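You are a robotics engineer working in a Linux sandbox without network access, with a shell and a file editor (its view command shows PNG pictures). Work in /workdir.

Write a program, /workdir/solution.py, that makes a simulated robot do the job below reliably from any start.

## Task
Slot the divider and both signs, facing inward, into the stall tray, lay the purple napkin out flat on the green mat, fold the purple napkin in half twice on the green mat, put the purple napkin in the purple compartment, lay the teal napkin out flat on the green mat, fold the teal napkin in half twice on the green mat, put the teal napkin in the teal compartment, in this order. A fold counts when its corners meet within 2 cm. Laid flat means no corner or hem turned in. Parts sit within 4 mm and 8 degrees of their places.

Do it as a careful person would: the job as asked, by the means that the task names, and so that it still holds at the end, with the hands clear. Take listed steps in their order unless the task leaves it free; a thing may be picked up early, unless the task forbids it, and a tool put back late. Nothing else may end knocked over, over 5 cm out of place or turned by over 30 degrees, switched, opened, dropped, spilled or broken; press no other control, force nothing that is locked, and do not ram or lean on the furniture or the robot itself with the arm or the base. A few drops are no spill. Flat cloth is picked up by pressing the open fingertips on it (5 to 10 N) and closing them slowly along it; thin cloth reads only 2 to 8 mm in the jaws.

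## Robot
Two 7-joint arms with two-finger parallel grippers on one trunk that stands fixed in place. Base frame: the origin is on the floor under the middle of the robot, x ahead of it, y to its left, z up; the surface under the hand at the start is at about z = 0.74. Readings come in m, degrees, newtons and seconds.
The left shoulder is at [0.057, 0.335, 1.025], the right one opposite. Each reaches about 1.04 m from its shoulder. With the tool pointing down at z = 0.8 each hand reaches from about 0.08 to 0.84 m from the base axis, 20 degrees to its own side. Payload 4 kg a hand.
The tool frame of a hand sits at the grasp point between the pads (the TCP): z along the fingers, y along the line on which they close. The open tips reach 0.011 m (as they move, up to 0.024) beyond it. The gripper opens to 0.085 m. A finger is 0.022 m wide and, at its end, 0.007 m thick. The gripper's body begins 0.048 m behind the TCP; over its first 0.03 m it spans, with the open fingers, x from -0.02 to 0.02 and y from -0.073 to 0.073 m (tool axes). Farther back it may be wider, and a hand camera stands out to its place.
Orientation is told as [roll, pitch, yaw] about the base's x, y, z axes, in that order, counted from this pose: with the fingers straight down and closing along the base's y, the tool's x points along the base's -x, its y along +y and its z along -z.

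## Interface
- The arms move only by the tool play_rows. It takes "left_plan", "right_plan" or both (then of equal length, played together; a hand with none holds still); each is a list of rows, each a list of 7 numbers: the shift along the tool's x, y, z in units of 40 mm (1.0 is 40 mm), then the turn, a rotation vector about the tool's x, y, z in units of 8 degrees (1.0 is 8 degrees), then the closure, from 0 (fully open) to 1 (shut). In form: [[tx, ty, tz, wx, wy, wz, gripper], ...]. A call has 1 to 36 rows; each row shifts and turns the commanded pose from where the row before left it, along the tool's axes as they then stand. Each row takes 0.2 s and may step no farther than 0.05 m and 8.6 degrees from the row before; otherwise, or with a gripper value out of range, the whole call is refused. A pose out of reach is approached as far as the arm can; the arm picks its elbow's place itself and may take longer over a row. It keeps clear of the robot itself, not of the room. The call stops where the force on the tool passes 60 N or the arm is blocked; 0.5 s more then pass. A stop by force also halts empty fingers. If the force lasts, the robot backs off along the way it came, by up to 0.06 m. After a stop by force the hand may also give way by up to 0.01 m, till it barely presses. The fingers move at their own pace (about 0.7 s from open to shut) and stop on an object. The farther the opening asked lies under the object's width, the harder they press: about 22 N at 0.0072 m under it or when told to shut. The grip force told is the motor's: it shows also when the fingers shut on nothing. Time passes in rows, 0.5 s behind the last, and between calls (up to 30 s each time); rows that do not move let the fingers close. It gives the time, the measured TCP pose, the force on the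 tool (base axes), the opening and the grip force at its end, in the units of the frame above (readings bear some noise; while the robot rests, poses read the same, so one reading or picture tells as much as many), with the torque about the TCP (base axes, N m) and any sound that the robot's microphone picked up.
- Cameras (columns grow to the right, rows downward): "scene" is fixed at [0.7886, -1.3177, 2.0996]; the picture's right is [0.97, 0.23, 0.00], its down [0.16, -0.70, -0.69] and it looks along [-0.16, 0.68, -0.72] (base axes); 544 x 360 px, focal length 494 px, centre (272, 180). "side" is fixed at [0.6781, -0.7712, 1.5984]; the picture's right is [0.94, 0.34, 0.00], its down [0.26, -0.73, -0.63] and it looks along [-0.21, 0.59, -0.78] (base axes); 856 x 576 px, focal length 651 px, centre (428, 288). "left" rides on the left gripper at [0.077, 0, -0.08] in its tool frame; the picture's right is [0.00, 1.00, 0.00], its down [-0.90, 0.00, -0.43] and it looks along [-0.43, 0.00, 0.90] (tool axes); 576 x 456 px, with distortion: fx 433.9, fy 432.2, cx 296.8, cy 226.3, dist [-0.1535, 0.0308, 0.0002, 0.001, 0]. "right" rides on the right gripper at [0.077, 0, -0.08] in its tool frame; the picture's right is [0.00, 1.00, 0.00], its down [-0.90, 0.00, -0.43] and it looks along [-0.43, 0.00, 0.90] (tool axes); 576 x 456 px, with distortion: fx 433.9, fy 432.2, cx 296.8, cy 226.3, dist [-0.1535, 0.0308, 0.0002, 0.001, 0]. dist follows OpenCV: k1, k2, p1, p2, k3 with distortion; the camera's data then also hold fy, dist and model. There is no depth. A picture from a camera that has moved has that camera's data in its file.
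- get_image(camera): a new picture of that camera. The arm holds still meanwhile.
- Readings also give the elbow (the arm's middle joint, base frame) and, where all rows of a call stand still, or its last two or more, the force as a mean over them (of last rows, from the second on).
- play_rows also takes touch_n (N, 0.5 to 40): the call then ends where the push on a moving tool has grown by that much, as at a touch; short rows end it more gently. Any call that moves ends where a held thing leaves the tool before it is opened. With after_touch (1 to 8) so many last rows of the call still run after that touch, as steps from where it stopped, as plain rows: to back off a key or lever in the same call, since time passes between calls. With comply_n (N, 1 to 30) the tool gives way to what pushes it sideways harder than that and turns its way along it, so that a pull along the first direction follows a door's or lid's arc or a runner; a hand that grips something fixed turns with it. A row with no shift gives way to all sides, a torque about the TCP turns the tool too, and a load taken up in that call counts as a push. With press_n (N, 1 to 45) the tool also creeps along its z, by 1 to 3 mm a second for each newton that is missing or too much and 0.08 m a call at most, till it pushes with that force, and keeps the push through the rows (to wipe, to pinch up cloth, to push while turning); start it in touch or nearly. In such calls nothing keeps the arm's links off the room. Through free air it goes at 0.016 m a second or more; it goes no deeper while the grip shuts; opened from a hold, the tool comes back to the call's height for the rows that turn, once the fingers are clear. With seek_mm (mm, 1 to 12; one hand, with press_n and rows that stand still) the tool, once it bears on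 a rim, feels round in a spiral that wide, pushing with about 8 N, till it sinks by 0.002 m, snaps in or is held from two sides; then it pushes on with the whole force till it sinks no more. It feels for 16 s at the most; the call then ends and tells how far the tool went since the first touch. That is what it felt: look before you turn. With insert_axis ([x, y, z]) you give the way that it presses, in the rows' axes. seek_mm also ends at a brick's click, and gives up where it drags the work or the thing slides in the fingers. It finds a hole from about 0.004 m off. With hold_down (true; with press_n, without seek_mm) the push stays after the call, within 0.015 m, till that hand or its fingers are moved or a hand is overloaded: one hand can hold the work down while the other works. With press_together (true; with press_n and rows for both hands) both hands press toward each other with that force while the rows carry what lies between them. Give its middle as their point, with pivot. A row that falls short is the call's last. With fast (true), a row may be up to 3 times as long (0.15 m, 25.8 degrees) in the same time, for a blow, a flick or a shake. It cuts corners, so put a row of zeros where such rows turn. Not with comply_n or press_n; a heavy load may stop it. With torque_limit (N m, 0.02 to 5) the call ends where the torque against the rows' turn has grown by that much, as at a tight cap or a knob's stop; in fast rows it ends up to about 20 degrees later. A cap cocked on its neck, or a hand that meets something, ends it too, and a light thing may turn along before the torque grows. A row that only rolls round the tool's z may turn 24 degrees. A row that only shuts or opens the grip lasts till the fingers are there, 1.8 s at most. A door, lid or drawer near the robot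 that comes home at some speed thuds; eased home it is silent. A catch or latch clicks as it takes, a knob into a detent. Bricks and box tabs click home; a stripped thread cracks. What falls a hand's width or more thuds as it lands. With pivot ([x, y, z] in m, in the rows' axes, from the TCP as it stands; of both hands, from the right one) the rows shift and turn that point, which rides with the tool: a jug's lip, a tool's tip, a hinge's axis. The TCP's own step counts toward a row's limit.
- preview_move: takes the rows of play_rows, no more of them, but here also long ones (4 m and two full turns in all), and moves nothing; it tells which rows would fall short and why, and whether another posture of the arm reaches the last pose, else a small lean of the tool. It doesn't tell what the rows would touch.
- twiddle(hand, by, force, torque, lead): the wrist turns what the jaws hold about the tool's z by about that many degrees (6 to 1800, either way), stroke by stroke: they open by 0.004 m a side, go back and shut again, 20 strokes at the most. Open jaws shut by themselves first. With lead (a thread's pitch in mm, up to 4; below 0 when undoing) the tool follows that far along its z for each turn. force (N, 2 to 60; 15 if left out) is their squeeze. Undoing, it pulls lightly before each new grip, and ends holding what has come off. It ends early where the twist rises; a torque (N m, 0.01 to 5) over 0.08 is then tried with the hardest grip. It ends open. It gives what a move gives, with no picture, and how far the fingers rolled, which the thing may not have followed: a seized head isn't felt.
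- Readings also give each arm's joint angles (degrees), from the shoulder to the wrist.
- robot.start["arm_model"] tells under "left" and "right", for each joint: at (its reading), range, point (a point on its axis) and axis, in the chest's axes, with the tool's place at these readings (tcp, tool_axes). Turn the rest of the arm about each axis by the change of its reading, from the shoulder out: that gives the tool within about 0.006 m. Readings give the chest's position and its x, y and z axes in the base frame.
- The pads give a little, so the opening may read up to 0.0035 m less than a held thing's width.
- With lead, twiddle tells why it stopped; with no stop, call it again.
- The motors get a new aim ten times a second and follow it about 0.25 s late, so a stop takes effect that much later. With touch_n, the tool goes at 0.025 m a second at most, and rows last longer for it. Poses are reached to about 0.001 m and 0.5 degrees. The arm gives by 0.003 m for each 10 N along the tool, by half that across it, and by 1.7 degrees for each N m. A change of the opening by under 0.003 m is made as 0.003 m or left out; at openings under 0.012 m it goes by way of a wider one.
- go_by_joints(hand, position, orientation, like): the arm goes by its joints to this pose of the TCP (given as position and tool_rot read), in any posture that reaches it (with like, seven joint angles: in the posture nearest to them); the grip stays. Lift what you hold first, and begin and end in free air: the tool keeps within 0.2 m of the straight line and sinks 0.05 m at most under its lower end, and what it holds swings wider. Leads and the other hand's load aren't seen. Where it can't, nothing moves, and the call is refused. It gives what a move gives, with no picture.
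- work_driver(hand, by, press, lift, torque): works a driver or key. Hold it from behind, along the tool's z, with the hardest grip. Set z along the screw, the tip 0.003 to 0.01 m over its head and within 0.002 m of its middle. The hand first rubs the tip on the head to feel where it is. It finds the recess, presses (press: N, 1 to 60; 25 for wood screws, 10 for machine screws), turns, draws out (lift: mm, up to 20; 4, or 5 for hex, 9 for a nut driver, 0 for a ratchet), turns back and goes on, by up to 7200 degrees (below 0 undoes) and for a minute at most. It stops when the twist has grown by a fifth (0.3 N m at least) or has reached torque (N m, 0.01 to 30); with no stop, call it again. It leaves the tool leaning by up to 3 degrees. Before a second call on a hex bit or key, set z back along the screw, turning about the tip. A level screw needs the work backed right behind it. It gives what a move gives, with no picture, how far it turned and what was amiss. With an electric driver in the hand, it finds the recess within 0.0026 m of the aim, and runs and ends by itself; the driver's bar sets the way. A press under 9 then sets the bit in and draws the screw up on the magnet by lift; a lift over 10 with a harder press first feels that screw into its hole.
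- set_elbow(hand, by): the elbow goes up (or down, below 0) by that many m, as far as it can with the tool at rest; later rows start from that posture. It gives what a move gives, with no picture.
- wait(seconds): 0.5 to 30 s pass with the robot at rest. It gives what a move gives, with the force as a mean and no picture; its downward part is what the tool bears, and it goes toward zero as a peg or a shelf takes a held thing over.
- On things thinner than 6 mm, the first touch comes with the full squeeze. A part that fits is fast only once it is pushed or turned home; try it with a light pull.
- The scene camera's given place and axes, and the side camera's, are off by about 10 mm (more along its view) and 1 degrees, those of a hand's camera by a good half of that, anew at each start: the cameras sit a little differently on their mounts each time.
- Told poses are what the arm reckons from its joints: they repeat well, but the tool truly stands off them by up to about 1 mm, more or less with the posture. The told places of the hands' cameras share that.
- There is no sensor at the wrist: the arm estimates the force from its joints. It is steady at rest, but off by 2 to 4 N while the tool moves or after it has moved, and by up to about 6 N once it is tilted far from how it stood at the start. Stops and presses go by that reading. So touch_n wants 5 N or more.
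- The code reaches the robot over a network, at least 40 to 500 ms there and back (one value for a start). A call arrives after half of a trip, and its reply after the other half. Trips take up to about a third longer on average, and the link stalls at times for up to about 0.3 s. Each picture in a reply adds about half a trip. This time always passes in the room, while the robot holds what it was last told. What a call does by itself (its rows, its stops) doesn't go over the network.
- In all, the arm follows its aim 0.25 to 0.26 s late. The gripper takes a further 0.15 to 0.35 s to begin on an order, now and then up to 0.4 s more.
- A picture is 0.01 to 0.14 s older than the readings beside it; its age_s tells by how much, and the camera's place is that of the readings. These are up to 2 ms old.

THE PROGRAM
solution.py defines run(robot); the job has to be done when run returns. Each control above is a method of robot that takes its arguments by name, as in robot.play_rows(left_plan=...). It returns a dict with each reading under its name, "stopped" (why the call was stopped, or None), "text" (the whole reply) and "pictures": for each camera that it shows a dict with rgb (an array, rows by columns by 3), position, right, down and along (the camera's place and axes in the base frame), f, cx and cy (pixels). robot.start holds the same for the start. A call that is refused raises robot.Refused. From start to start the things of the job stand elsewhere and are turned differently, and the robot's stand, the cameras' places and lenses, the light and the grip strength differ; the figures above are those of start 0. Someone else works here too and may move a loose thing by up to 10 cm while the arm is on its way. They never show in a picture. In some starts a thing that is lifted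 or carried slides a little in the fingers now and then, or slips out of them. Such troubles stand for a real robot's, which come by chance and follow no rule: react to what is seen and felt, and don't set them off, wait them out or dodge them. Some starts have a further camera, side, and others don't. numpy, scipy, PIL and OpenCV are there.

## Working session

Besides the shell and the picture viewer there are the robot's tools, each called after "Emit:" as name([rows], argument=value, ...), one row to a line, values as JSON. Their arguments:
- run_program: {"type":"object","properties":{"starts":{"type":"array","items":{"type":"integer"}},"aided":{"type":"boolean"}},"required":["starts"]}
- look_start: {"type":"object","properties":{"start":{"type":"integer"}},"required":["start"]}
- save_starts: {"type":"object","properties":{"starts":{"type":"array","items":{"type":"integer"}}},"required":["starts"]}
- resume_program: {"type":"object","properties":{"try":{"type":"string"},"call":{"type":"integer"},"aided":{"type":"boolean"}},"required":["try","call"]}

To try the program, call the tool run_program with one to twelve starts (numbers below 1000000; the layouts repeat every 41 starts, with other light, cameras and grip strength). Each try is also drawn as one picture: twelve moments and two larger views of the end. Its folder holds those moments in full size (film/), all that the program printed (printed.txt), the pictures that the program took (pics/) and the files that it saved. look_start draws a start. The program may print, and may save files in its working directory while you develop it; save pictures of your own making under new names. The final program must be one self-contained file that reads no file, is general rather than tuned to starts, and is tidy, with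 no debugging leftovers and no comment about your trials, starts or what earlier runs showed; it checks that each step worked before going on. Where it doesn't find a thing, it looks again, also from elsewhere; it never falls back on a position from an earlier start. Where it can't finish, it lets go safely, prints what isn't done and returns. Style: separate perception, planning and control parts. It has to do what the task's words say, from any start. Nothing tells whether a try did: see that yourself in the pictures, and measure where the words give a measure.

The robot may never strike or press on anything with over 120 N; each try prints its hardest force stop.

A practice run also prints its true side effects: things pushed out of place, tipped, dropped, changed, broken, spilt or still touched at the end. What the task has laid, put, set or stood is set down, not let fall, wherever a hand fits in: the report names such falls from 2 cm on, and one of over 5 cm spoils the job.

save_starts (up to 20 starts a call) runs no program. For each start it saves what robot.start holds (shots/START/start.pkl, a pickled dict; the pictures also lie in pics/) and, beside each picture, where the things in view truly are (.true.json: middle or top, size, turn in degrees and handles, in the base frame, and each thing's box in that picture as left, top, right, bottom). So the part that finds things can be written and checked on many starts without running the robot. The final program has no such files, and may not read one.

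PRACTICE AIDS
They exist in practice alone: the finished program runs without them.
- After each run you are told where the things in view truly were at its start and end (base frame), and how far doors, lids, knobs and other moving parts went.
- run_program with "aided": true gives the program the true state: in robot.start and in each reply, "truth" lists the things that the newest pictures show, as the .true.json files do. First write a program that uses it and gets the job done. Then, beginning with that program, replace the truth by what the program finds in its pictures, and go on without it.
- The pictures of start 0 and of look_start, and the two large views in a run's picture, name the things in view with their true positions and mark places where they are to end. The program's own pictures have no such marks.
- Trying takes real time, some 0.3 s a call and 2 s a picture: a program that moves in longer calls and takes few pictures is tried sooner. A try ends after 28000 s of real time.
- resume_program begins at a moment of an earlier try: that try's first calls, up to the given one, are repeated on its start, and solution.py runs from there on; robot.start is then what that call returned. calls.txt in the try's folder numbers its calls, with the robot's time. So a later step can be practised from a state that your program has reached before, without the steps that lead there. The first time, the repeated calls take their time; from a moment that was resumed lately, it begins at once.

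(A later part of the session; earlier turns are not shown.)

```bash
cd /workdir && ls && wc -l src/*.py && cat build.sh && cat vc.py && cat v39.py && cat src/z_dev.py
```

```text
an1.py
build.sh
cal1.py
cal2.py
cal3.py
cl.py
cl.sh
colstat.py
dl.py
dl2.py
dv.py
ex1.py
ex10.py
ex11.py
ex12.py
ex13.py
ex14.py
ex15.py
ex16.py
ex17.py
ex18.py
ex2.py
ex3.py
ex4.py
ex5.py
ex6.py
ex7.py
ex8.py
ex9.py
fk.py
good_035.py
last.sh
lib0.py
meas1.py
mont.py
pics
pl.sh
pp.sh
r2.py
reach.py
runs
shots
show.sh
solution.py
sq.py
src
src_038
st.py
start0
stat1.py
summ.py
t_blk.py
t_cal.py
t_draw.py
t_eo.py
t_f5.py
t_face.py
t_ff.py
t_ff2.py
t_ff3.py
t_ff4.py
t_fit.py
t_h.py
t_obj.py
t_pk.py
t_pk2.py
t_rem.py
t_s.py
v
v25.py
v26.py
v27.py
v28.py
v29.py
v30.py
v31.py
v32.py
v33.py
v34.py
v36.py
v38.py
v39.py
var.py
vc.py
vis0.py
zm.py
   147 src/a_head.py
   649 src/b_see.py
   474 src/c_plan.py
   180 src/d_control.py
   543 src/e_job.py
   109 src/z_dev.py
  2102 total
cd /workdir; cat src/[a-e]_*.py > solution.py
[ "$1" = dev ] && cat src/z_dev.py ${2:-var.py} >> solution.py
python -m pyflakes solution.py 2>/dev/null; python -c "import solution"
HELP=True
STARTS=[1,2,3,4,5,6,7,8,13,15,18,37]
def cloth_only():
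    def fit(s,part):
        if s.bench.tray is None: s.bench.locate_tray('right')
    Fitter.fit=fit
def lenient():
    for fn in('_check_size','_gather_corners'):
        def make(g):
            def w(s,*a,**k):
                try: g(s,*a,**k)
                except Trouble as e: log('  TROUBLE',e)
            return w
        setattr(Folder,fn,make(getattr(Folder,fn)))
def index(s): return STARTS.index(D.start)*2+(s.colour=='teal')
def before(fn,g,cls=Folder):
    o=getattr(cls,fn)
    def w(s,*a,**k): g(s,*a,**k); return o(s,*a,**k)
    setattr(cls,fn,w)
def snap(s,what,cam='right'):
    s.cameras.picture(cam); log('  snap',what,D.pic[:3],corners(s.colour))
def parts_only():
    for fn in('lay_out','fold_once','fold_twice','put_away'): setattr(Folder,fn,lambda s:None)
def drop_on_way(s,grip,share):
    """carry toward the seat, opening the fingers at this share of the way"""
    a=s.arms; h=grip.hand; tray=s.bench.tray; x,y,_=grip.part.seat
    top=grip.pose(tray,(0,0,CARRY_HEIGHT)).point[2]; end=grip.pose(tray,(x,y,TRAY_RIM+0.025))
    st=a._in_steps({h:[a.pose(h).raised_to(top),end.raised_to(top),end]},0.04); ps=[p[0] for p in st]
    k=int(round(share*(len(ps)-1))); ps=[p.opened(0.012 if i>=k-2 else 0.0) for i,p in enumerate(ps)]
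    a.go(h,*ps); a.stay([h],2,opening=0.0); log('  DROP',grip.part.name,'%.2f'%share)
HELP=False
def variant(robot):
    rng=np.random.default_rng(D.start); done=set()
    ins=Fitter._insert
    def insert(s,grip,in_doubt):
        if grip.part.name not in done:
            done.add(grip.part.name); drop_on_way(s,grip,rng.uniform(0.25,1)); raise Dropped('induced')
        return ins(s,grip,in_doubt)
    Fitter._insert=insert
    f=Fitter.fit
    def fit(s,p):
        D.tag=p.name
        try: f(s,p)
        except (Trouble,robot.Refused) as e: log('TROUBLE',e); s.bench.free_hands()
    Fitter.fit=fit
    lenient()

# ---------------- development hook ----------------
import os, pickle, traceback, inspect, time
np.set_printoptions(suppress=True, precision=1, linewidth=200)
print=lambda *a:log('PRINT',*[str(x)[:110] for x in a])
class D: r=None; last={}; truth=[]; n=0; start=0; pic=None; tag=''; seen={}
def log(*a):
    with open('log.txt','a') as f: f.write('[%3.0f] '%D.last.get('clock',0)+' '.join(str(x) for x in a)+'\n')
class Proxy:
    def __init__(s,r): s.r=r; s.start=r.start; s.Refused=r.Refused; D.last=r.start; s.note(r.start)
    def note(s,o):
        if 'clock' in o: D.last=o
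        if o.get('truth'):
            for t in o['truth']: D.seen[t['name']]=[]
            for t in o['truth']: D.seen[t['name']].append(t)
    def __getattr__(s,k):
        def f(**kw):
            o=getattr(s.r,k)(**kw); s.note(o); D.n+=1
            if k=='get_image':
                c=kw['camera']; who=[fr.function for fr in inspect.stack(0)[2:7]]; who=[w for w in who if w not in('w','f','g','locate','look','<genexpr>','<listcomp>')][0].strip('_')
                D.pic='%03d_%s_%s'%(D.n,c[0:2],who); d=dict(o['pictures'][c])
                pickle.dump((d,o.get('truth'),{x:D.last[x] for x in D.last if x not in('pictures','truth','text','arm_model')},D.bench.cameras.mounts.get(c),D.bench.cameras.casts.get(c),D.tag),open(D.pic+'.pkl','wb')); cv2.imwrite(D.pic+'.png',d['rgb'][...,::-1])
            elif o['stopped'] and 'changed by' not in o['stopped']: log('   stop',D.n,o['stopped'][:70])
            if 'out of reach' in o['text']: log('   REACH',D.n,[fr.function for fr in inspect.stack(0)[3:5]],o['text'][max(0,o['text'].find('out of reach')-60):][:200].replace('\n',' '))
            return o
        return f
def true(name,near=None):
    t=D.seen.get(name)
    if t: return t[0] if near is None else min(t,key=lambda t:np.linalg.norm(np.array(t['centre'][:2])-near[:2]))
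def true_place(name):
    if name=='block':
        sg=[t for t in D.seen.get('stall sign',[]) if abs(t['foot_top_z'][0]-0.746)<0.002 and t['tilt']<5]
        if not sg: return None
        t=max(sg,key=lambda t:t['centre'][1]); return Place(*t['centre'][:2],t['yaw']+90).shifted(0.022,-0.048)
    t=true(name)
    if not t: return None
    if 'napkin' in name:
        k=np.array(t['own_corners'])[:,:2]; d=k[3]-k[0]+k[2]-k[1]; return Place(*k.mean(0),np.degrees(np.arctan2(d[1],d[0])))
    return Place(*t.get('centre',t.get('top'))[:2],(t['yaw']+180)%180-90)
def perr(p,t): return None if p is None else 'n/a' if t is None else np.array([(p.x-t.x)*1000,(p.y-t.y)*1000,p.yaw-t.yaw])
def wrap(name,after,cls=None):
    g=getattr(cls,name) if cls else globals()[name]
    def w(*a,**k):
        r=g(*a,**k); o=after(r,*a,**k); return r if o is None else o[0]
    setattr(cls,name,w) if cls else globals().__setitem__(name,w)
def watch(fn,name,tol,quiet):
    def after(r,*a,**k):
        n=name or (k.get('colour') or [x for x in a if isinstance(x,str)][0])+' napkin'; t=true_place(n); e=perr(r,t)
        bad=r is None or (t is not None and np.hypot(*e[:2])>tol)
        if bad or not quiet: log('  ',fn,D.pic[:6],e,'BAD' if bad else '')
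        if bad and HELP and t is not None and not quiet: return (t,)
    wrap(fn,after)
def corners(c):
    t=true(c+' napkin')
    if not t: return ''
    k=np.array(t['own_corners']); Dm=np.linalg.norm(k[:,None]-k[None],axis=2)*1000; d=np.sort(Dm[np.triu_indices(4,1)])
    return ' '.join('(%d,%d,%d)'%(*((p[:2]-k[:,:2].mean(0))*1000),p[2]*1000-740) for p in k)+' top %d open %.2f'%(t['top_z']*1000-740,t['lies_open'])+' GAP %d'%(d[-1] if d[-1]<200 else d[1])
def hooks():
    watch('find_mat','green mat',60,1); watch('find_tray','stall tray',50,1); watch('find_block','block',50,1); watch('find_napkin',None,50,1)
    watch('fit_tray','stall tray',3,0); watch('fit_block','block',3,0); watch('fit_napkin',None,6,0)
    wrap('calibrate',lambda r,*a:log('cal',r and (r[0][:3]*1000,np.degrees(r[0][3:]),perr(r[1],true_place('green mat')))))
    for fn in('sign_offset','divider_rise',):
        wrap(fn,lambda r,*a,fn=fn:(log('  ',fn,D.pic[:6],None if r is None else np.round(r*1000,1)),None)[1])
    for fn in('still_there','packet_unmoved','lies_flat'):
        wrap(fn,lambda r,*a,fn=fn:None if r else log('  ',fn,D.pic[:6],'NO'))
    wrap('midline_point',lambda r,p,c,n,y:log('   mid',true_place(c+' napkin') and np.round(true_place(c+' napkin').to_own(r)[0]*1000,1)))
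    wrap('_lower',lambda r,s,g,foot,*a,**k:log('   lower to %.0f short %.1f'%(foot[2]*1000,r*1000),D.last[g.hand+'_wrist_force']),Fitter)
    def held(r,s,g,foot,*a):
        t=true('plywood divider' if g.part is DIVIDER else 'stall sign',s.arms.pose(g.hand).point); T=true_place('stall tray')
        if t and T: log('   over',g.hand,g.lean,(T.to_own(np.array(t['centre']))-foot-Z*g.part.size[2]/2)*1000,'tilt',t['tilt'])
    wrap('_hover',held,Fitter)
    def seat(r,s,part):
        T=true_place('stall tray'); t=true('plywood divider' if part is DIVIDER else 'stall sign',s.bench.tray.at(*part.seat))
        if t and T: log('SEAT',part.name,(T.to_own(np.array(t['centre']))-part.seat-Z*part.size[2]/2)*1000,t['yaw'],t['tilt'])
    wrap('fit',seat,Fitter)
    def tp(part,near):
        return true('plywood divider' if part is DIVIDER else 'stall sign',near)
    def brief(t): return t and (np.array(t['centre'])*1000,'yaw',t['yaw'],'tilt',t['tilt'],t['foot_top_z'])
    wrap('part_on_mat',lambda r,p,part,a:log('   on mat',D.pic[:3],r and (np.array([r[0].x*1000,r[0].y*1000,r[0].yaw]),r[1]),brief(tp(part,(r[0] if r else a).at()))))
    wrap('_close_on',lambda r,s,h,pose,w:log('   close',h,r,'w %.1f of %.1f'%(s.arms.width(h)*1000,w*1000),'lean',pose.lean,'tips z %.1f'%(s.arms.pose(h).tips[2]*1000-740)),Salvage)
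    def found(r,s):
        ts=[t for t in D.seen.get('plywood divider' if s.part is DIVIDER else 'stall sign',[])]
        log('  FOUND',D.pic[:3],'%.2f'%Change.score,r and (r.middle*1000,'n',r.axes[:,0].round(2).tolist()),[brief(t) for t in ts if t['tilt']>3])
    wrap('find_fallen',lambda r,c,part:found(r,type('S',(),{'part':part})))
    def eo(r,p,part,place,side):
        t=tp(part,place.at()); log('   end_offset',D.pic[:3],'%.1f'%(r*1000),t and (place.to_own(np.array(t['centre']))-part.middle-TABLE*Z)*1000,t and t['tilt'])
    wrap('end_offset',eo)
    wrap('_next_remedy',lambda r,s,b:log('   remedy',s.tried,r.hand,*(('catch',round(r.width*1000),round(r.pose.opening*1000),round(r.pose.yaw),round(r.pose.tips[2]*1000-740)) if isinstance(r,Catch) else ('shove',r.pressed,r.start.tips*1000,(r.end.tips-r.start.tips)[:2]*1000))),Salvage)
    def fs(s,m): Exception.__init__(s,m); log('   SHORT',D.n,[fr.function for fr in inspect.stack(0)[2:6]],D.last['stopped'])
    FellShort.__init__=fs
    wrap('pinch',lambda r,s,h:log('   pinch',[s.width(x) for x in h]) if list(h.values())[0].gap==0 else log('   nudge %.0f z%.1f'%(list(h.values())[0].start.opening*1000,s.pose('right').tips[2]*1000-740)),Arms)
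    for fn in('_look_on_mat','_look_in_tray'):
        wrap(fn,lambda r,s,*a,fn=fn:log('  LOOK',fn[9:],D.pic[:3],corners(s.colour),'seen %.0f'%(s.packet.corner_spread()*1000)),Folder)
    for fn in('lay_out','fold_once','fold_twice','put_away'):
        def make(fn):
            g=getattr(Folder,fn)
            def w(s):
                D.tag=s.colour+' '+fn
                try: g(s)
                finally: log(fn.upper(),s.colour,getattr(s,'v',''))
            setattr(Folder,fn,w)
        make(fn)
    wrap('__init__',lambda r,s,robot:setattr(D,'bench',s),Bench)
_run=run
def run(robot):
    hooks(); t=time.time(); D.start=int(os.getcwd().split('start')[-1].split('_')[0])
    try: variant(robot); _run(Proxy(robot))
    except Exception: log(traceback.format_exc()[-900:])
    log('END real %.0f'%(time.time()-t))
```

```bash
cd /workdir && cat src/a_head.py && cat src/e_job.py
```

```text
"""Fit out the stall tray, fold both napkins on the mat and put each in its compartment.

The file has four parts: perception (pictures to places), planning (places to tool
paths), control (tool paths to robot calls) and the job, which chains and checks them.
Lengths are in metres and angles in degrees, in the base frame unless said otherwise.
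"""
from contextlib import suppress
from dataclasses import dataclass, replace
from functools import partial
from itertools import chain, product

import cv2
import numpy as np
from scipy.ndimage import gaussian_filter1d
from scipy.optimize import least_squares
from scipy.spatial.transform import Rotation

# ======================================================================================
# Shapes of the things and of the robot
# ======================================================================================

TABLE = 0.74
MAT_SIZE = (0.36, 0.44)
MAT_GRID = 0.05
NAPKIN = 0.28

# The tray's own x runs from the purple end to the sign rail.
TRAY_SIZE = (0.406, 0.196)
TRAY_INSIDE = (-0.197, 0.179, 0.092)
TRAY_FLOOR = 0.745
TRAY_RIM = 0.774
FELT_SIZE = (0.1766, 0.168)
FELT_X = {"purple": -0.1062, "teal": 0.0888}
COMPARTMENT_X = {"purple": -0.104, "teal": 0.086}

# The block in which the parts stand at first; its own x runs from the signs to the divider.
BLOCK_SIZE = (0.076, 0.2)
BLOCK_TOP = 0.76


@dataclass(frozen=True)
class Part:
    """An upright board, with its thickness along x, its length along y and its height along z.

    `flank` is half of its outline, as (y, z) from the foot up; places are those of its foot's middle.
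    """
    name: str
    size: tuple
    flank: tuple
    stand: tuple
    seat: tuple

    @property
    def corners(self):
        return np.array([[x, y, z] for x in (-0.5, 0.5) for y in (-0.5, 0.5) for z in (0, 1)]) * self.size

    @property
    def middle(self):
        return np.array([0.0, 0.0, self.size[2] / 2])

    @property
    def outline(self):
        """The corners of its face, counted from its middle."""
        flank = np.array([(0.0, y, z) for y, z in self.flank])
        return np.r_[flank, flank[::-1] * [1, -1, 1]] - self.middle

    def face_points(self, spacing):
        """Points spread evenly over its face, counted from its middle."""
        ys, zs = ((np.arange(count) + 0.5) * side / count - side / 2
                  for side in self.size[1:] for count in [round(side / spacing)])
        outline = self.outline[:, 1:].astype(np.float32)
        return np.array([(0.0, y, z) for y in ys for z in zs if cv2.pointPolygonTest(outline, (y, z), False) > 0])

    def skin(self):
        """Points on its face and its rim, each with an area along its normal, in parts of the face's area."""
        spacing = np.sqrt(self.size[1] * self.size[2] / 200)
        face = self.face_points(spacing)
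        points, areas = list(face), [X / len(face)] * len(face)
        for start, side in zip(self.outline, np.roll(self.outline, -1, axis=0) - self.outline):
            count = int(np.linalg.norm(side) / spacing) + 1
            points += [start + side * (i + 0.5) / count for i in range(count)]
            areas += [np.cross(X, side / count) * self.size[0] / 2 / (len(face) * spacing ** 2)] * count
        return np.array(points), np.array(areas)


DIVIDER = Part("divider", (0.004, 0.183, 0.044), ((0.0915, 0.0), (0.0915, 0.044)),
               (0.022, 0.0, 0.745), (-0.009, 0.0, TRAY_FLOOR))
SIGN_FLANK = ((0.015, 0.0), (0.015, 0.014), (0.036, 0.014), (0.036, 0.05), (0.026, 0.06))
SIGNS = tuple(Part(name, (0.002, 0.072, 0.06), SIGN_FLANK, (-0.022, y, 0.746), (0.194, y, 0.76))
              for name, y in (("first sign", -0.048), ("second sign", 0.048)))
PARTS = (DIVIDER, *SIGNS)

HANDS = ("left", "right")
SIDE = {"left": 1, "right": -1}
FINGERS_DOWN = np.diag([-1.0, 1.0, -1.0])
FULL_OPENING = 0.085
FINGER_WIDTH = 0.022
FINGER_THICKNESS = 0.007
CAMERA_PLACE = np.array([0.077, 0.0, -0.08])
CAMERA_TILT = 25.5

X, Y, Z = np.eye(3)


class Trouble(Exception):
    """A step did not work."""


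def unit(vector):
    return vector / np.linalg.norm(vector)


def turn_about_z(degrees):
    return Rotation.from_euler("z", degrees, degrees=True).as_matrix()


def tip_reach(opening):
    """How far the fingertips reach beyond the TCP at this opening."""
    return 0.024 - 0.0125 * (opening / FULL_OPENING) ** 3


@dataclass(frozen=True)
class Place:
    """Where a thing lies on the table and how it is turned."""
    x: float
    y: float
    yaw: float = 0.0

    @property
    def axes(self):
        return turn_about_z(self.yaw)

    def at(self, x=0.0, y=0.0, z=TABLE):
        return self.to_base(np.array([x, y, z]))

    def to_base(self, points):
        return points @ self.axes.T + [self.x, self.y, 0.0]

    def to_own(self, points):
        return (points - np.array([self.x, self.y, 0.0])) @ self.axes

    def shifted(self, x=0.0, y=0.0):
        return Place(*self.at(x, y)[:2], self.yaw)

    def distance(self, other):
        return float(np.hypot(self.x - other.x, self.y - other.y))


# ======================================================================================
# The job
# ======================================================================================

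WORK_AREA = Place(0.5, 0.05)
WORK_SPAN = (1.0, 1.7)
ATTEMPTS = 16


class Bench:
    """The robot at the table, with what it last saw of the things on it."""

    def __init__(self, robot):
        self.arms, self.cameras = Arms(robot), Cameras(robot)
        self.mat, self.tray, self.block = WORK_AREA, None, None
        self.seated = []

    def set_up(self):
        self.mat = find_mat(self.cameras.picture("scene"), WORK_AREA, WORK_SPAN) or WORK_AREA
        for hand in sorted(HANDS, key=lambda h: -SIDE[h] * self.arms.pose(h).point[1]):
            self.arms.reset_posture(hand, rest_pose(hand, self.mat))
        for hand in HANDS:
            self._calibrate(hand)

    def _calibrate(self, hand):
        for _ in range(2):
            self.mat, _ = self.locate("mat", hand, self.mat, find_mat, lambda _, rough: rough, 270.0, 0.48)
            middle, pictures = self.mat.at(0.0, 0.04 * SIDE[hand], 1.0), []
            poses = [Pose(middle, yaw, UPRIGHT, FULL_OPENING) for yaw in (270.0, 180.0, 90.0)]
            for pose in poses + [Pose(self.mat.at(0.0, -0.06, 0.86), 90.0, UPRIGHT, FULL_OPENING)]:
                self.arms.go(hand, pose, pose)
                pictures.append(self.cameras.picture(hand))
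            found = calibrate(pictures[:-1], pictures[-1], self.mat, self.arms.width(hand))
            if found:
                self.cameras.mounts[hand], self.mat = found
                self.cameras.casts[hand] = colour_cast(pictures[1], self.mat)
                return
        raise Trouble(f"the {hand} camera's pictures of the mat do not agree")

    def rest(self, *hands):
        for hand in hands:
            pose = rest_pose(hand, self.mat).opened(0.0 if self.arms.holds(hand) else FULL_OPENING)
            if np.linalg.norm(self.arms.pose(hand).point - pose.point) > 0.05:
                self.arms.travel({hand: pose})

    def free_hands(self):
        """Set down whatever is held, and take shut fingers up and away before they open."""
        self.cameras.loads.clear()
        for hand in HANDS:
            if self.arms.holds(hand):
                self.arms.set_down(hand)
            elif self.arms.openings[hand] == 0.0:
                self.arms.go(hand, self.arms.pose(hand).backed(0.04))

    def regroup(self):
        """After a mishap: empty the hands and take both arms back to rest in their usual posture."""
        self.free_hands()
        for hand in HANDS:
            with suppress(FellShort):
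                self.arms.go(hand, self.arms.pose(hand).raised_to(0.93))
        for hand in HANDS:
            self.arms.reset_posture(hand, rest_pose(hand, self.mat))

    def look(self, hand, target, yaw, distance):
        """A picture from above the target, with the other hand out of the way; None if out of reach."""
        pose = view_pose(hand, target, distance, yaw, 0.0 if self.arms.holds(hand) else FULL_OPENING)
        if pose is None:
            return None
        self.rest(*(other for other in HANDS if other != hand))
        try:
            self.arms.travel({hand: pose})
        except FellShort:
            return None
        return self.cameras.picture(hand)

    def locate(self, name, hand, guess, find, fit, yaw, distance, aside=0.0):
        """A thing's exact place and a picture of it. Follows it if it has been moved, and searches if it is lost."""
        for lead in self._leads(guess, find):
            for attempt in range(3):
                picture = self.look(hand, lead.at(aside), lead.yaw + yaw, distance + 0.02 * attempt)
                rough = picture and find(picture, lead, (0.7, 0.7))
                if not rough:
                    break
                place = rough.distance(lead) < 0.03 and fit(picture, rough)
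                if place:
                    return place, picture
                lead = rough
        raise Trouble(f"the {name} is not to be found")

    def _leads(self, guess, find):
        """Rough places: the last known one, then what the fixed cameras show, then what the hands see from high up."""
        if guess:
            yield guess
        for name in self.cameras.fixed:
            yield from filter(None, [find(self.cameras.picture(name), WORK_AREA, WORK_SPAN)])
        for spot in search_spots(guess or self.mat):
            hand = "left" if spot.y > 0.1 else "right"
            picture = self.look(hand, spot.at(), 180.0, 0.5)
            yield from filter(None, [picture and find(picture, spot, (0.9, 0.9))])

    def locate_tray(self, hand):
        fit = partial(fit_tray, divided=DIVIDER in self.seated)
        self.tray, picture = self.locate("tray", hand, self.tray, find_tray, fit, PART_YAW[hand], 0.34, aside=0.08)
        return picture

    def locate_block(self, hand):
        self.block, _ = self.locate("block of parts", hand, self.block, find_block, fit_block, PART_YAW[hand], 0.33)


class Fitter:
    """Takes the divider and the signs from the block to their seats in the tray."""

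    def __init__(self, bench):
        self.bench, self.arms, self.cameras = bench, bench.arms, bench.cameras

    def fit(self, part):
        bench = self.bench
        if bench.block is None:
            bench.locate_tray("right")
            bench.locate_block("right")
        salvage = Salvage(bench, part)
        for attempt in range(ATTEMPTS):
            try:
                fallen = attempt and salvage.find()
                self._insert(salvage.fetch(fallen) if fallen else self._take(part), in_doubt=attempt > 0)
            except Trouble as mishap:
                print(f"Trying again: {mishap}.")
                bench.regroup()
            if self._seated(part):
                return
        raise Trouble(f"the {part.name} does not come to sit in its slot")

    def _insert(self, grip, in_doubt):
        """With `in_doubt`, the part may not sit in the fingers as the grip says."""
        play = 0.002
        for attempt in range(4):
            if attempt or (in_doubt and grip.part is DIVIDER):
                grip, play = self._true_up(grip), 0.004
            self.cameras.loads[grip.hand] = grip.in_tool(grip.part.corners)
            if self._slot_divider(grip, play) if grip.part is DIVIDER else self._slot_sign(grip):
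                self.cameras.loads.clear()
                return self.arms.let_go(grip.hand, 0.017)
            self.arms.shift([grip.hand], 0.04 * Z, step=0.01)
            self._check_held(grip)
            self.bench.locate_tray(grip.hand)
        raise Trouble(f"the {grip.part.name} does not go into its slot")

    def _true_up(self, grip):
        """Stand the part on the mat, which sets it straight, grip it afresh and see how far along it the hold is."""
        arms, hand, place, foot = self.arms, grip.hand, sorting_place(self.bench.mat), TABLE * Z
        self._carry(grip, place, foot + 0.035 * Z)
        arms.go(hand, grip.pose(place, foot - 0.004 * Z), step=0.004, touch_n=8)
        self._check_held(grip)
        self.cameras.loads.clear()
        grip = sighted_grip(grip)
        arms.stay([hand], opening=0.014)
        arms.go(hand, *[grip.pose(place, foot, opening=0.014)] * 2, step=0.006)
        arms.shut(hand)
        self._check_held(grip)
        offset = end_offset(self.cameras.picture(hand), grip.part, place, -SIDE[hand])
        return replace(grip, aside=grip.aside - offset)

    def _take(self, part):
        bench, arms = self.bench, self.arms
        for _ in range(4):
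            hand = choose_grip(part, bench.block, bench.tray).hand
            bench.locate_tray(hand)
            bench.locate_block(hand)
            grip = choose_grip(part, bench.block, bench.tray)
            if grip.hand != hand:
                continue
            pose = grip.pose(bench.block, part.stand, opening=PART_OPENING)
            arms.travel({hand: pose.moved(0.05 * Z)})
            picture = self.cameras.picture(hand)
            if not still_there(picture, block_marks(picture, bench.block), bench.block):
                continue
            arms.go(hand, pose.moved(0.028 * Z))
            if not arms.go(hand, pose, step=0.005, touch_n=10):
                arms.go(hand, pose)
                arms.shut(hand)
                if arms.holds(hand) and arms.width(hand) < part.size[0] + 0.003:
                    arms.shift([hand], 0.02 * Z, step=0.007)
                    if part is DIVIDER:
                        self._carry(grip, bench.block, way_round_signs(grip, bench.block, bench.tray))
                    return grip
                arms.stay([hand], opening=PART_OPENING)
            arms.shift([hand], 0.05 * Z, step=0.015)
        raise Trouble(f"the {part.name} cannot be gripped")

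    def _carry(self, grip, place, foot, tilt=0.0):
        pose = grip.pose(place, foot, tilt)
        self.arms.travel({grip.hand: pose}, height=grip.pose(place, (0.0, 0.0, CARRY_HEIGHT)).point[2])
        self.arms.go(grip.hand, pose)
        self._check_held(grip)

    def _hover(self, grip, foot, tilt=0.0):
        """Bring the part's foot to this point over the tray; tells whether the tray is still there."""
        tray = self.bench.tray
        self._carry(grip, tray, foot, tilt)
        picture = self.cameras.picture(grip.hand)
        return still_there(picture, felt_marks(picture, tray, DIVIDER in self.bench.seated), tray)

    def _check_held(self, grip):
        if not self.arms.holds(grip.hand):
            raise Dropped(f"the {grip.part.name} has slipped out of the fingers")

    def _lower(self, grip, foot, tilt=0.0, force=8):
        """Go down by feel; gives how far short of that foot point the part has stopped."""
        pose = grip.pose(self.bench.tray, foot, tilt)
        self._check_held(grip)
        self.arms.go(grip.hand, pose, step=0.004, touch_n=force)
        self._check_held(grip)
< truncated lines 361-386 >
...   self._check_held(grip)
        return before.point[2] - self.arms.pose(grip.hand).point[2] > 0.007

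    def _seated(self, part):
        bench = self.bench
        bench.seated.append(part)
        if any(is_seated(bench.locate_tray("right"), part, bench.tray) for _ in range(2)):
            return True
        bench.seated.remove(part)
        return False


class Salvage:
    """Gets a part back into the right hand after a fall. Made before the part is taken, it keeps how the table looked."""

    def __init__(self, bench, part):
        self.bench, self.arms, self.part = bench, bench.arms, part
        self.area = Place((bench.tray.x + bench.block.x) / 2, (bench.tray.y + bench.block.y) / 2)
        self.before = self._survey((bench.block, part.corners + part.stand))
        self.board, self.tried = None, 0

    def _other_parts(self):
        bench = self.bench
        return ([(bench.tray, part.corners + part.seat) for part in bench.seated]
                + [(bench.block, part.corners + part.stand) for part in PARTS[PARTS.index(self.part) + 1:]])

    def _survey(self, *hidden):
        pictures = [self.bench.look("right", self.area.at(), yaw, 0.48) for yaw in (50.0, 135.0, 225.0, 310.0)]
        for picture, (place, corners) in product(filter(None, pictures), hidden):
            picture.hide(place.to_base(np.maximum(corners, [-1.0, -1.0, BLOCK_TOP])), margin=2)
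        return pictures

    def find(self):
        """Where the part lies; None if it is still in its stand or does not show."""
        block, pairs = self.bench.block, zip(self.before, self._survey(*self._other_parts()))
        board = find_fallen([Change(old, new, self.area, block) for old, new in pairs if old and new], self.part)
        return None if board is None or is_in_stand(board, self.part, block) else board

    def fetch(self, board):
        """Get the part on the mat, where it can be made out exactly; from there the left hand passes it to the right."""
        bench, place = self.bench, Place(*board.middle[:2])
        if not lies_ready(board, bench.mat):
            place, remedy = sorting_place(bench.mat), self._next_remedy(board)
            bench.rest(*(hand for hand in HANDS if hand != remedy.hand))
            if isinstance(remedy, Catch):
                self._catch(remedy)
                self._lay_flat(remedy, board, place)
            else:
                self._shove(remedy)
                if np.linalg.norm(remedy.end.tips - place.at()) > 0.04:
                    raise Trouble(f"the fallen {self.part.name} has first had to be shifted")
        self.board = None
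        bench.locate_tray("right")
        return self._pass_over(place)

    def _next_remedy(self, board):
        """The best one that has not been tried since the part came to lie there."""
        if self.board is None or np.linalg.norm(board.middle - self.board.middle) > 0.02:
            self.board, self.tried = board, 0
        bench = self.bench
        bodies = known_bodies(bench.tray, bench.block, self._other_parts())
        remedies = plan_remedies(self.part, board, bodies, sorting_place(bench.mat))
        if not remedies:
            raise Trouble(f"there is no room for the fingers at the fallen {self.part.name}")
        self.tried += 1
        return remedies[(self.tried - 1) % len(remedies)]

    def _catch(self, catch):
        self.arms.travel({catch.hand: catch.pose.backed(0.08)})
        self.arms.go(catch.hand, catch.pose.backed(0.045))
        if not self._close_on(catch.hand, catch.pose, catch.width):
            raise Trouble(f"the fingers have missed the fallen {self.part.name}")

    def _shove(self, shove):
        arms, hand = self.arms, shove.hand
        arms.travel({hand: shove.start.backed(0.035)})
        arms.go(hand, shove.start.backed(-0.01 * shove.pressed), step=0.004, touch_n=7)
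        if shove.pressed:
            arms.stay([hand], 5, press_n=6)
            arms.drag(hand, shove.end, 6)
        else:
            arms.go(hand, shove.end, step=0.004, touch_n=8)
        arms.shift([hand], 0.05 * Z)

    def _close_on(self, hand, pose, width):
        """Go to the pose by feel and shut the fingers, along what they touch; tells whether they hold that width."""
        arms = self.arms
        arms.go(hand, pose, step=0.004, touch_n=6)
        closing = Pinch(pose, 5, 0.004, max(width - 0.012, 0.0)).closing(arms.pose(hand))
        arms.go(hand, *closing, closing[-1].opened(0.0), press_n=5)
        if arms.holds(hand) and abs(arms.width(hand) - width) < 0.0008 + 0.14 * width:
            return True
        arms.let_go(hand, 0.014)
        return False

    def _lay_flat(self, catch, board, place):
        """Held by its faces, the part is set down aslant, so that it tips over."""
        hand, arms = catch.hand, self.arms
        lean = 35 * SIDE[hand] * Y if catch.width <= self.part.size[0] else UPRIGHT
        middle = (board.middle - catch.pose.point) @ catch.pose.axes
        arms.go(hand, arms.pose(hand).backed(0.03), step=0.007)
        arms.travel({hand: Pose.placing(middle, place.at(z=TABLE + 0.06), 180.0, lean, 0.0)}, height=0.9)
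        self._check_held(hand)
        arms.set_down(hand)

    def _pick_up(self, place):
        """Take the flat part by its edges. Gives its middle in the left tool's frame, and how to present it."""
        bench, arms, part = self.bench, self.arms, self.part
        for _ in range(3):
            seen = part_on_mat(bench.look("left", place.at(), 180.0, 0.32), part, bench.mat)
            if seen is None:
                break
            place, face_up = seen
            pose, width, yaw = edge_hold(part, place)
            arms.travel({"left": pose.backed(0.035)})
            if still_there(bench.cameras.picture("left"), flat_marks(part), place) and self._close_on("left", pose, width):
                held = arms.pose("left")
                x, y, _ = (place.at() - held.point) @ held.axes
                return np.array([x, y, tip_reach(width) - part.size[0] / 2]), yaw, face_up
        raise Dropped(f"the {part.name} cannot be picked up from the mat")

    def _pass_over(self, place):
        bench, arms = self.bench, self.arms
        grip = Grip(self.part, "right", 0.0)
        left, right = hand_over(grip, *self._pick_up(place), sorting_place(bench.mat))
        arms.shift(["left"], 0.02 * Z, step=0.007)
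        arms.travel({"left": left}, height=HAND_OVER_HEIGHT)
        self._check_held("left")
        arms.travel({"right": right.backed(0.06)})
        self._check_held("left")
        arms.go("right", right, right, step=0.01)
        arms.shut("right")
        self._check_held("right")
        arms.let_go("left", 0.03)
        arms.go("left", Pose(bench.mat.at(0.0, 0.19, 1.0), 270.0, UPRIGHT, FULL_OPENING))
        arms.reset_posture("left", rest_pose("left", bench.mat))
        return grip

    def _check_held(self, hand):
        if not self.arms.holds(hand):
            raise Dropped(f"the {self.part.name} has slipped out of the fingers")


class Folder:
    """Lays one napkin out, folds it twice and puts it away."""

    def __init__(self, bench, colour):
        self.bench, self.arms, self.cameras, self.colour = bench, bench.arms, bench.cameras, colour
        self.napkin = self.packet = None

    # ---- Laying out

    def lay_out(self):
        for _ in range(6):
            picture = self._look_at_napkin()
            drag = next_drag(self.napkin, fold_place(self.bench.mat))
            if drag is None:
                if not lies_flat(picture, self.colour, self.napkin):
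                    raise Trouble(f"the {self.colour} napkin does not lie flat")
                return
            self.arms.travel({"left": drag.start.moved(0.04 * Z)})
            if self._undisturbed("left"):
                self.arms.press_on_table({"left": drag.start}, 8.5)
                self.arms.drag("left", drag.end, 8.5)
                self.arms.shift(["left"], 0.06 * Z)
                shift = drag.end.tips - drag.start.tips
                self.napkin = Place(self.napkin.x + shift[0], self.napkin.y + shift[1], self.bench.mat.yaw)
        raise Trouble(f"the {self.colour} napkin does not come to lie on the mat")

    def _find(self, picture, around, span):
        return find_napkin(picture, self.colour, self.bench.tray, around, span)

    def _look_at_napkin(self):
        self.napkin, picture = self.bench.locate(f"{self.colour} napkin", "left", self.napkin, self._find,
                                                 partial(fit_napkin, colour=self.colour), 270.0, 0.42)
        return picture

    def _undisturbed(self, hand):
        return still_there(self.cameras.picture(hand), hem_marks(self.colour), self.napkin)

    # ---- Folding

    def fold_once(self):
        pinches = self._pinch_middle_line()
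        goal, (way, across, _) = fold_place(self.bench.mat), self.napkin.axes.T
        self._lay_down({hand: fold_path(pinch, goal.at(-0.17) + SIDE[hand] * PINCH_SPREAD * across, way, pinch.start.yaw, 22)
                        for hand, pinch in pinches.items()})
        self._look_on_mat(goal)
        self._check_size((NAPKIN / 2, NAPKIN))

    def _pinch_middle_line(self):
        arms = self.arms
        for _ in range(3):
            spots = {hand: self.napkin.at(0.0, SIDE[hand] * PINCH_SPREAD) for hand in HANDS}
            yaws = {hand: self.napkin.yaw + 180 + 90 * SIDE[hand] for hand in HANDS}
            for hand in HANDS:
                arms.travel({hand: Pose(spots[hand] + [0, 0.03 * SIDE[hand], 0.19], yaws[hand], UPRIGHT, FULL_OPENING)})
                spots[hand] = midline_point(self.cameras.picture(hand), self.colour, self.napkin, SIDE[hand] * PINCH_SPREAD)
            arms.move({hand: [Pose.tips_at(spots[hand] + 0.04 * Z, yaws[hand], opening=FIRST_PINCHES[0])] for hand in HANDS})
            if all(self._undisturbed(hand) for hand in HANDS):
                break
            self.lay_out()
        else:
            raise Trouble(f"the {self.colour} napkin does not stay in place")
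        for opening in FIRST_PINCHES:
            pinches = {hand: Pinch(Pose.tips_at(spots[hand], yaws[hand], opening=opening), 12) for hand in HANDS}
            if arms.pinch(pinches):
                return pinches
            arms.leave_cloth(HANDS)
        raise Trouble(f"the {self.colour} napkin cannot be pinched up")

    def fold_twice(self):
        mat = self.bench.mat
        pinch = self._pinch_packet(middle_pinches)
        self._lay_down({"right": fold_path(pinch, mat.at(0.03, 0.17), -mat.axes[:, 1], mat.yaw + 180, 42)})
        self._look_on_mat(mat.shifted(0.04, -0.01))
        self._gather_corners(lambda: self._look_on_mat(self.packet.place), TABLE, neat=0.013)

    def _pinch_packet(self, plan):
        """Make the pinches that `plan` gives for the folded napkin, of which the last has to hold it."""
        for _ in range(3):
            *tucks, hold = plan(self.packet)
            self.arms.travel({"right": (*tucks, hold)[0].start.moved(0.04 * Z)})
            if packet_unmoved(self.cameras.picture("right"), self.colour, self.bench.tray, self.packet):
                for tuck in tucks:
                    self.arms.pinch({"right": tuck})
                    self.arms.go("right", self.arms.pose("right").moved(0.04 * Z), hold.start.moved(0.04 * Z), step=0.015)
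                if self.arms.pinch({"right": hold}):
                    return hold
                self.arms.leave_cloth(["right"])
            self._look_on_mat(self.packet.place)
        raise Trouble(f"the folded {self.colour} napkin cannot be pinched up")

    def _lay_down(self, paths):
        """Play the hands' stages together, checking the hold for as long as the cloth hangs."""
        for number, stages in enumerate(zip(*paths.values())):
            self.arms.move({hand: poses for hand, (poses, _) in zip(paths, stages)}, step=stages[0][1])
            if number < 2 and not all(map(self.arms.holds, paths)):
                raise Dropped(f"the {self.colour} napkin has slipped out of the fingers")

    def _gather_corners(self, look, floor, neat, room=np.inf):
        """Nudge the loose corners together for as long as they are seen to fan out."""
        for allowed in (neat, 0.014, 0.018):
            pinch = corner_pinch(self.packet, floor, room)
            if pinch is None or self.packet.corner_spread() < allowed:
                break
            self.arms.travel({"right": pinch.start.moved(0.05 * Z)})
            self.arms.pinch({"right": pinch})
            self.arms.leave_cloth(["right"])
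            look()
        self._check_size((NAPKIN / 2, NAPKIN / 2))
        if self.packet.corner_spread() > 0.025:
            raise Trouble(f"the {self.colour} napkin's corners do not meet")

    def _look_on_mat(self, around):
        for _ in range(3):
            picture = self.bench.look("right", around.at(), 180.0, 0.31)
            self.packet = packet_on_mat(picture, self.colour, self.bench.tray, around)
            if self.packet.whole:
                return
            around = Place(*self.packet.middle[:2], around.yaw)
        raise Trouble(f"the folded {self.colour} napkin cannot be made out")

    def _check_size(self, size):
        excess = self.packet.extent - size
        if excess.max() > 0.03 or excess.min() < -0.05:
            raise Trouble(f"the {self.colour} napkin does not lie folded in half")

    # ---- Putting away

    def put_away(self):
        self.bench.locate_tray("right")
        self._look_on_mat(self.packet.place)
        pinch = self._pinch_packet(lambda packet: [crease_pinch(packet)])
        self._lay_down({"right": stow_path(pinch, self.bench.tray, self.colour)})
        self._look_in_tray()
        self._gather_corners(self._look_in_tray, TRAY_FLOOR, neat=0.011, room=0.089)

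    def _look_in_tray(self):
        picture = self.bench.look("right", self.bench.tray.at(COMPARTMENT_X[self.colour]), 180.0, 0.27)
        self.packet = packet_in_tray(picture, self.colour, self.bench.tray)


def run(robot):
    bench = Bench(robot)
    fitter = Fitter(bench)
    steps = [("find the things on the table", bench.set_up)]
    steps += [(f"slot the {part.name} into the tray", partial(fitter.fit, part)) for part in PARTS]
    for colour in COMPARTMENT_X:
        folder = Folder(bench, colour)
        steps += [(f"lay the {colour} napkin out on the mat", folder.lay_out),
                  (f"fold the {colour} napkin in half", folder.fold_once),
                  (f"fold the {colour} napkin in half again", folder.fold_twice),
                  (f"put the {colour} napkin in its compartment", folder.put_away)]
    try:
        while steps:
            steps[0][1]()
            steps.pop(0)
    except (Trouble, robot.Refused) as trouble:
        print(f"Stopped: {trouble}. Not done: {'; '.join(name for name, _ in steps)}.")
    try:
        bench.free_hands()
        bench.rest(*HANDS)
    except (Trouble, robot.Refused) as trouble:
        print(f"The hands are not clear: {trouble}.")
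```

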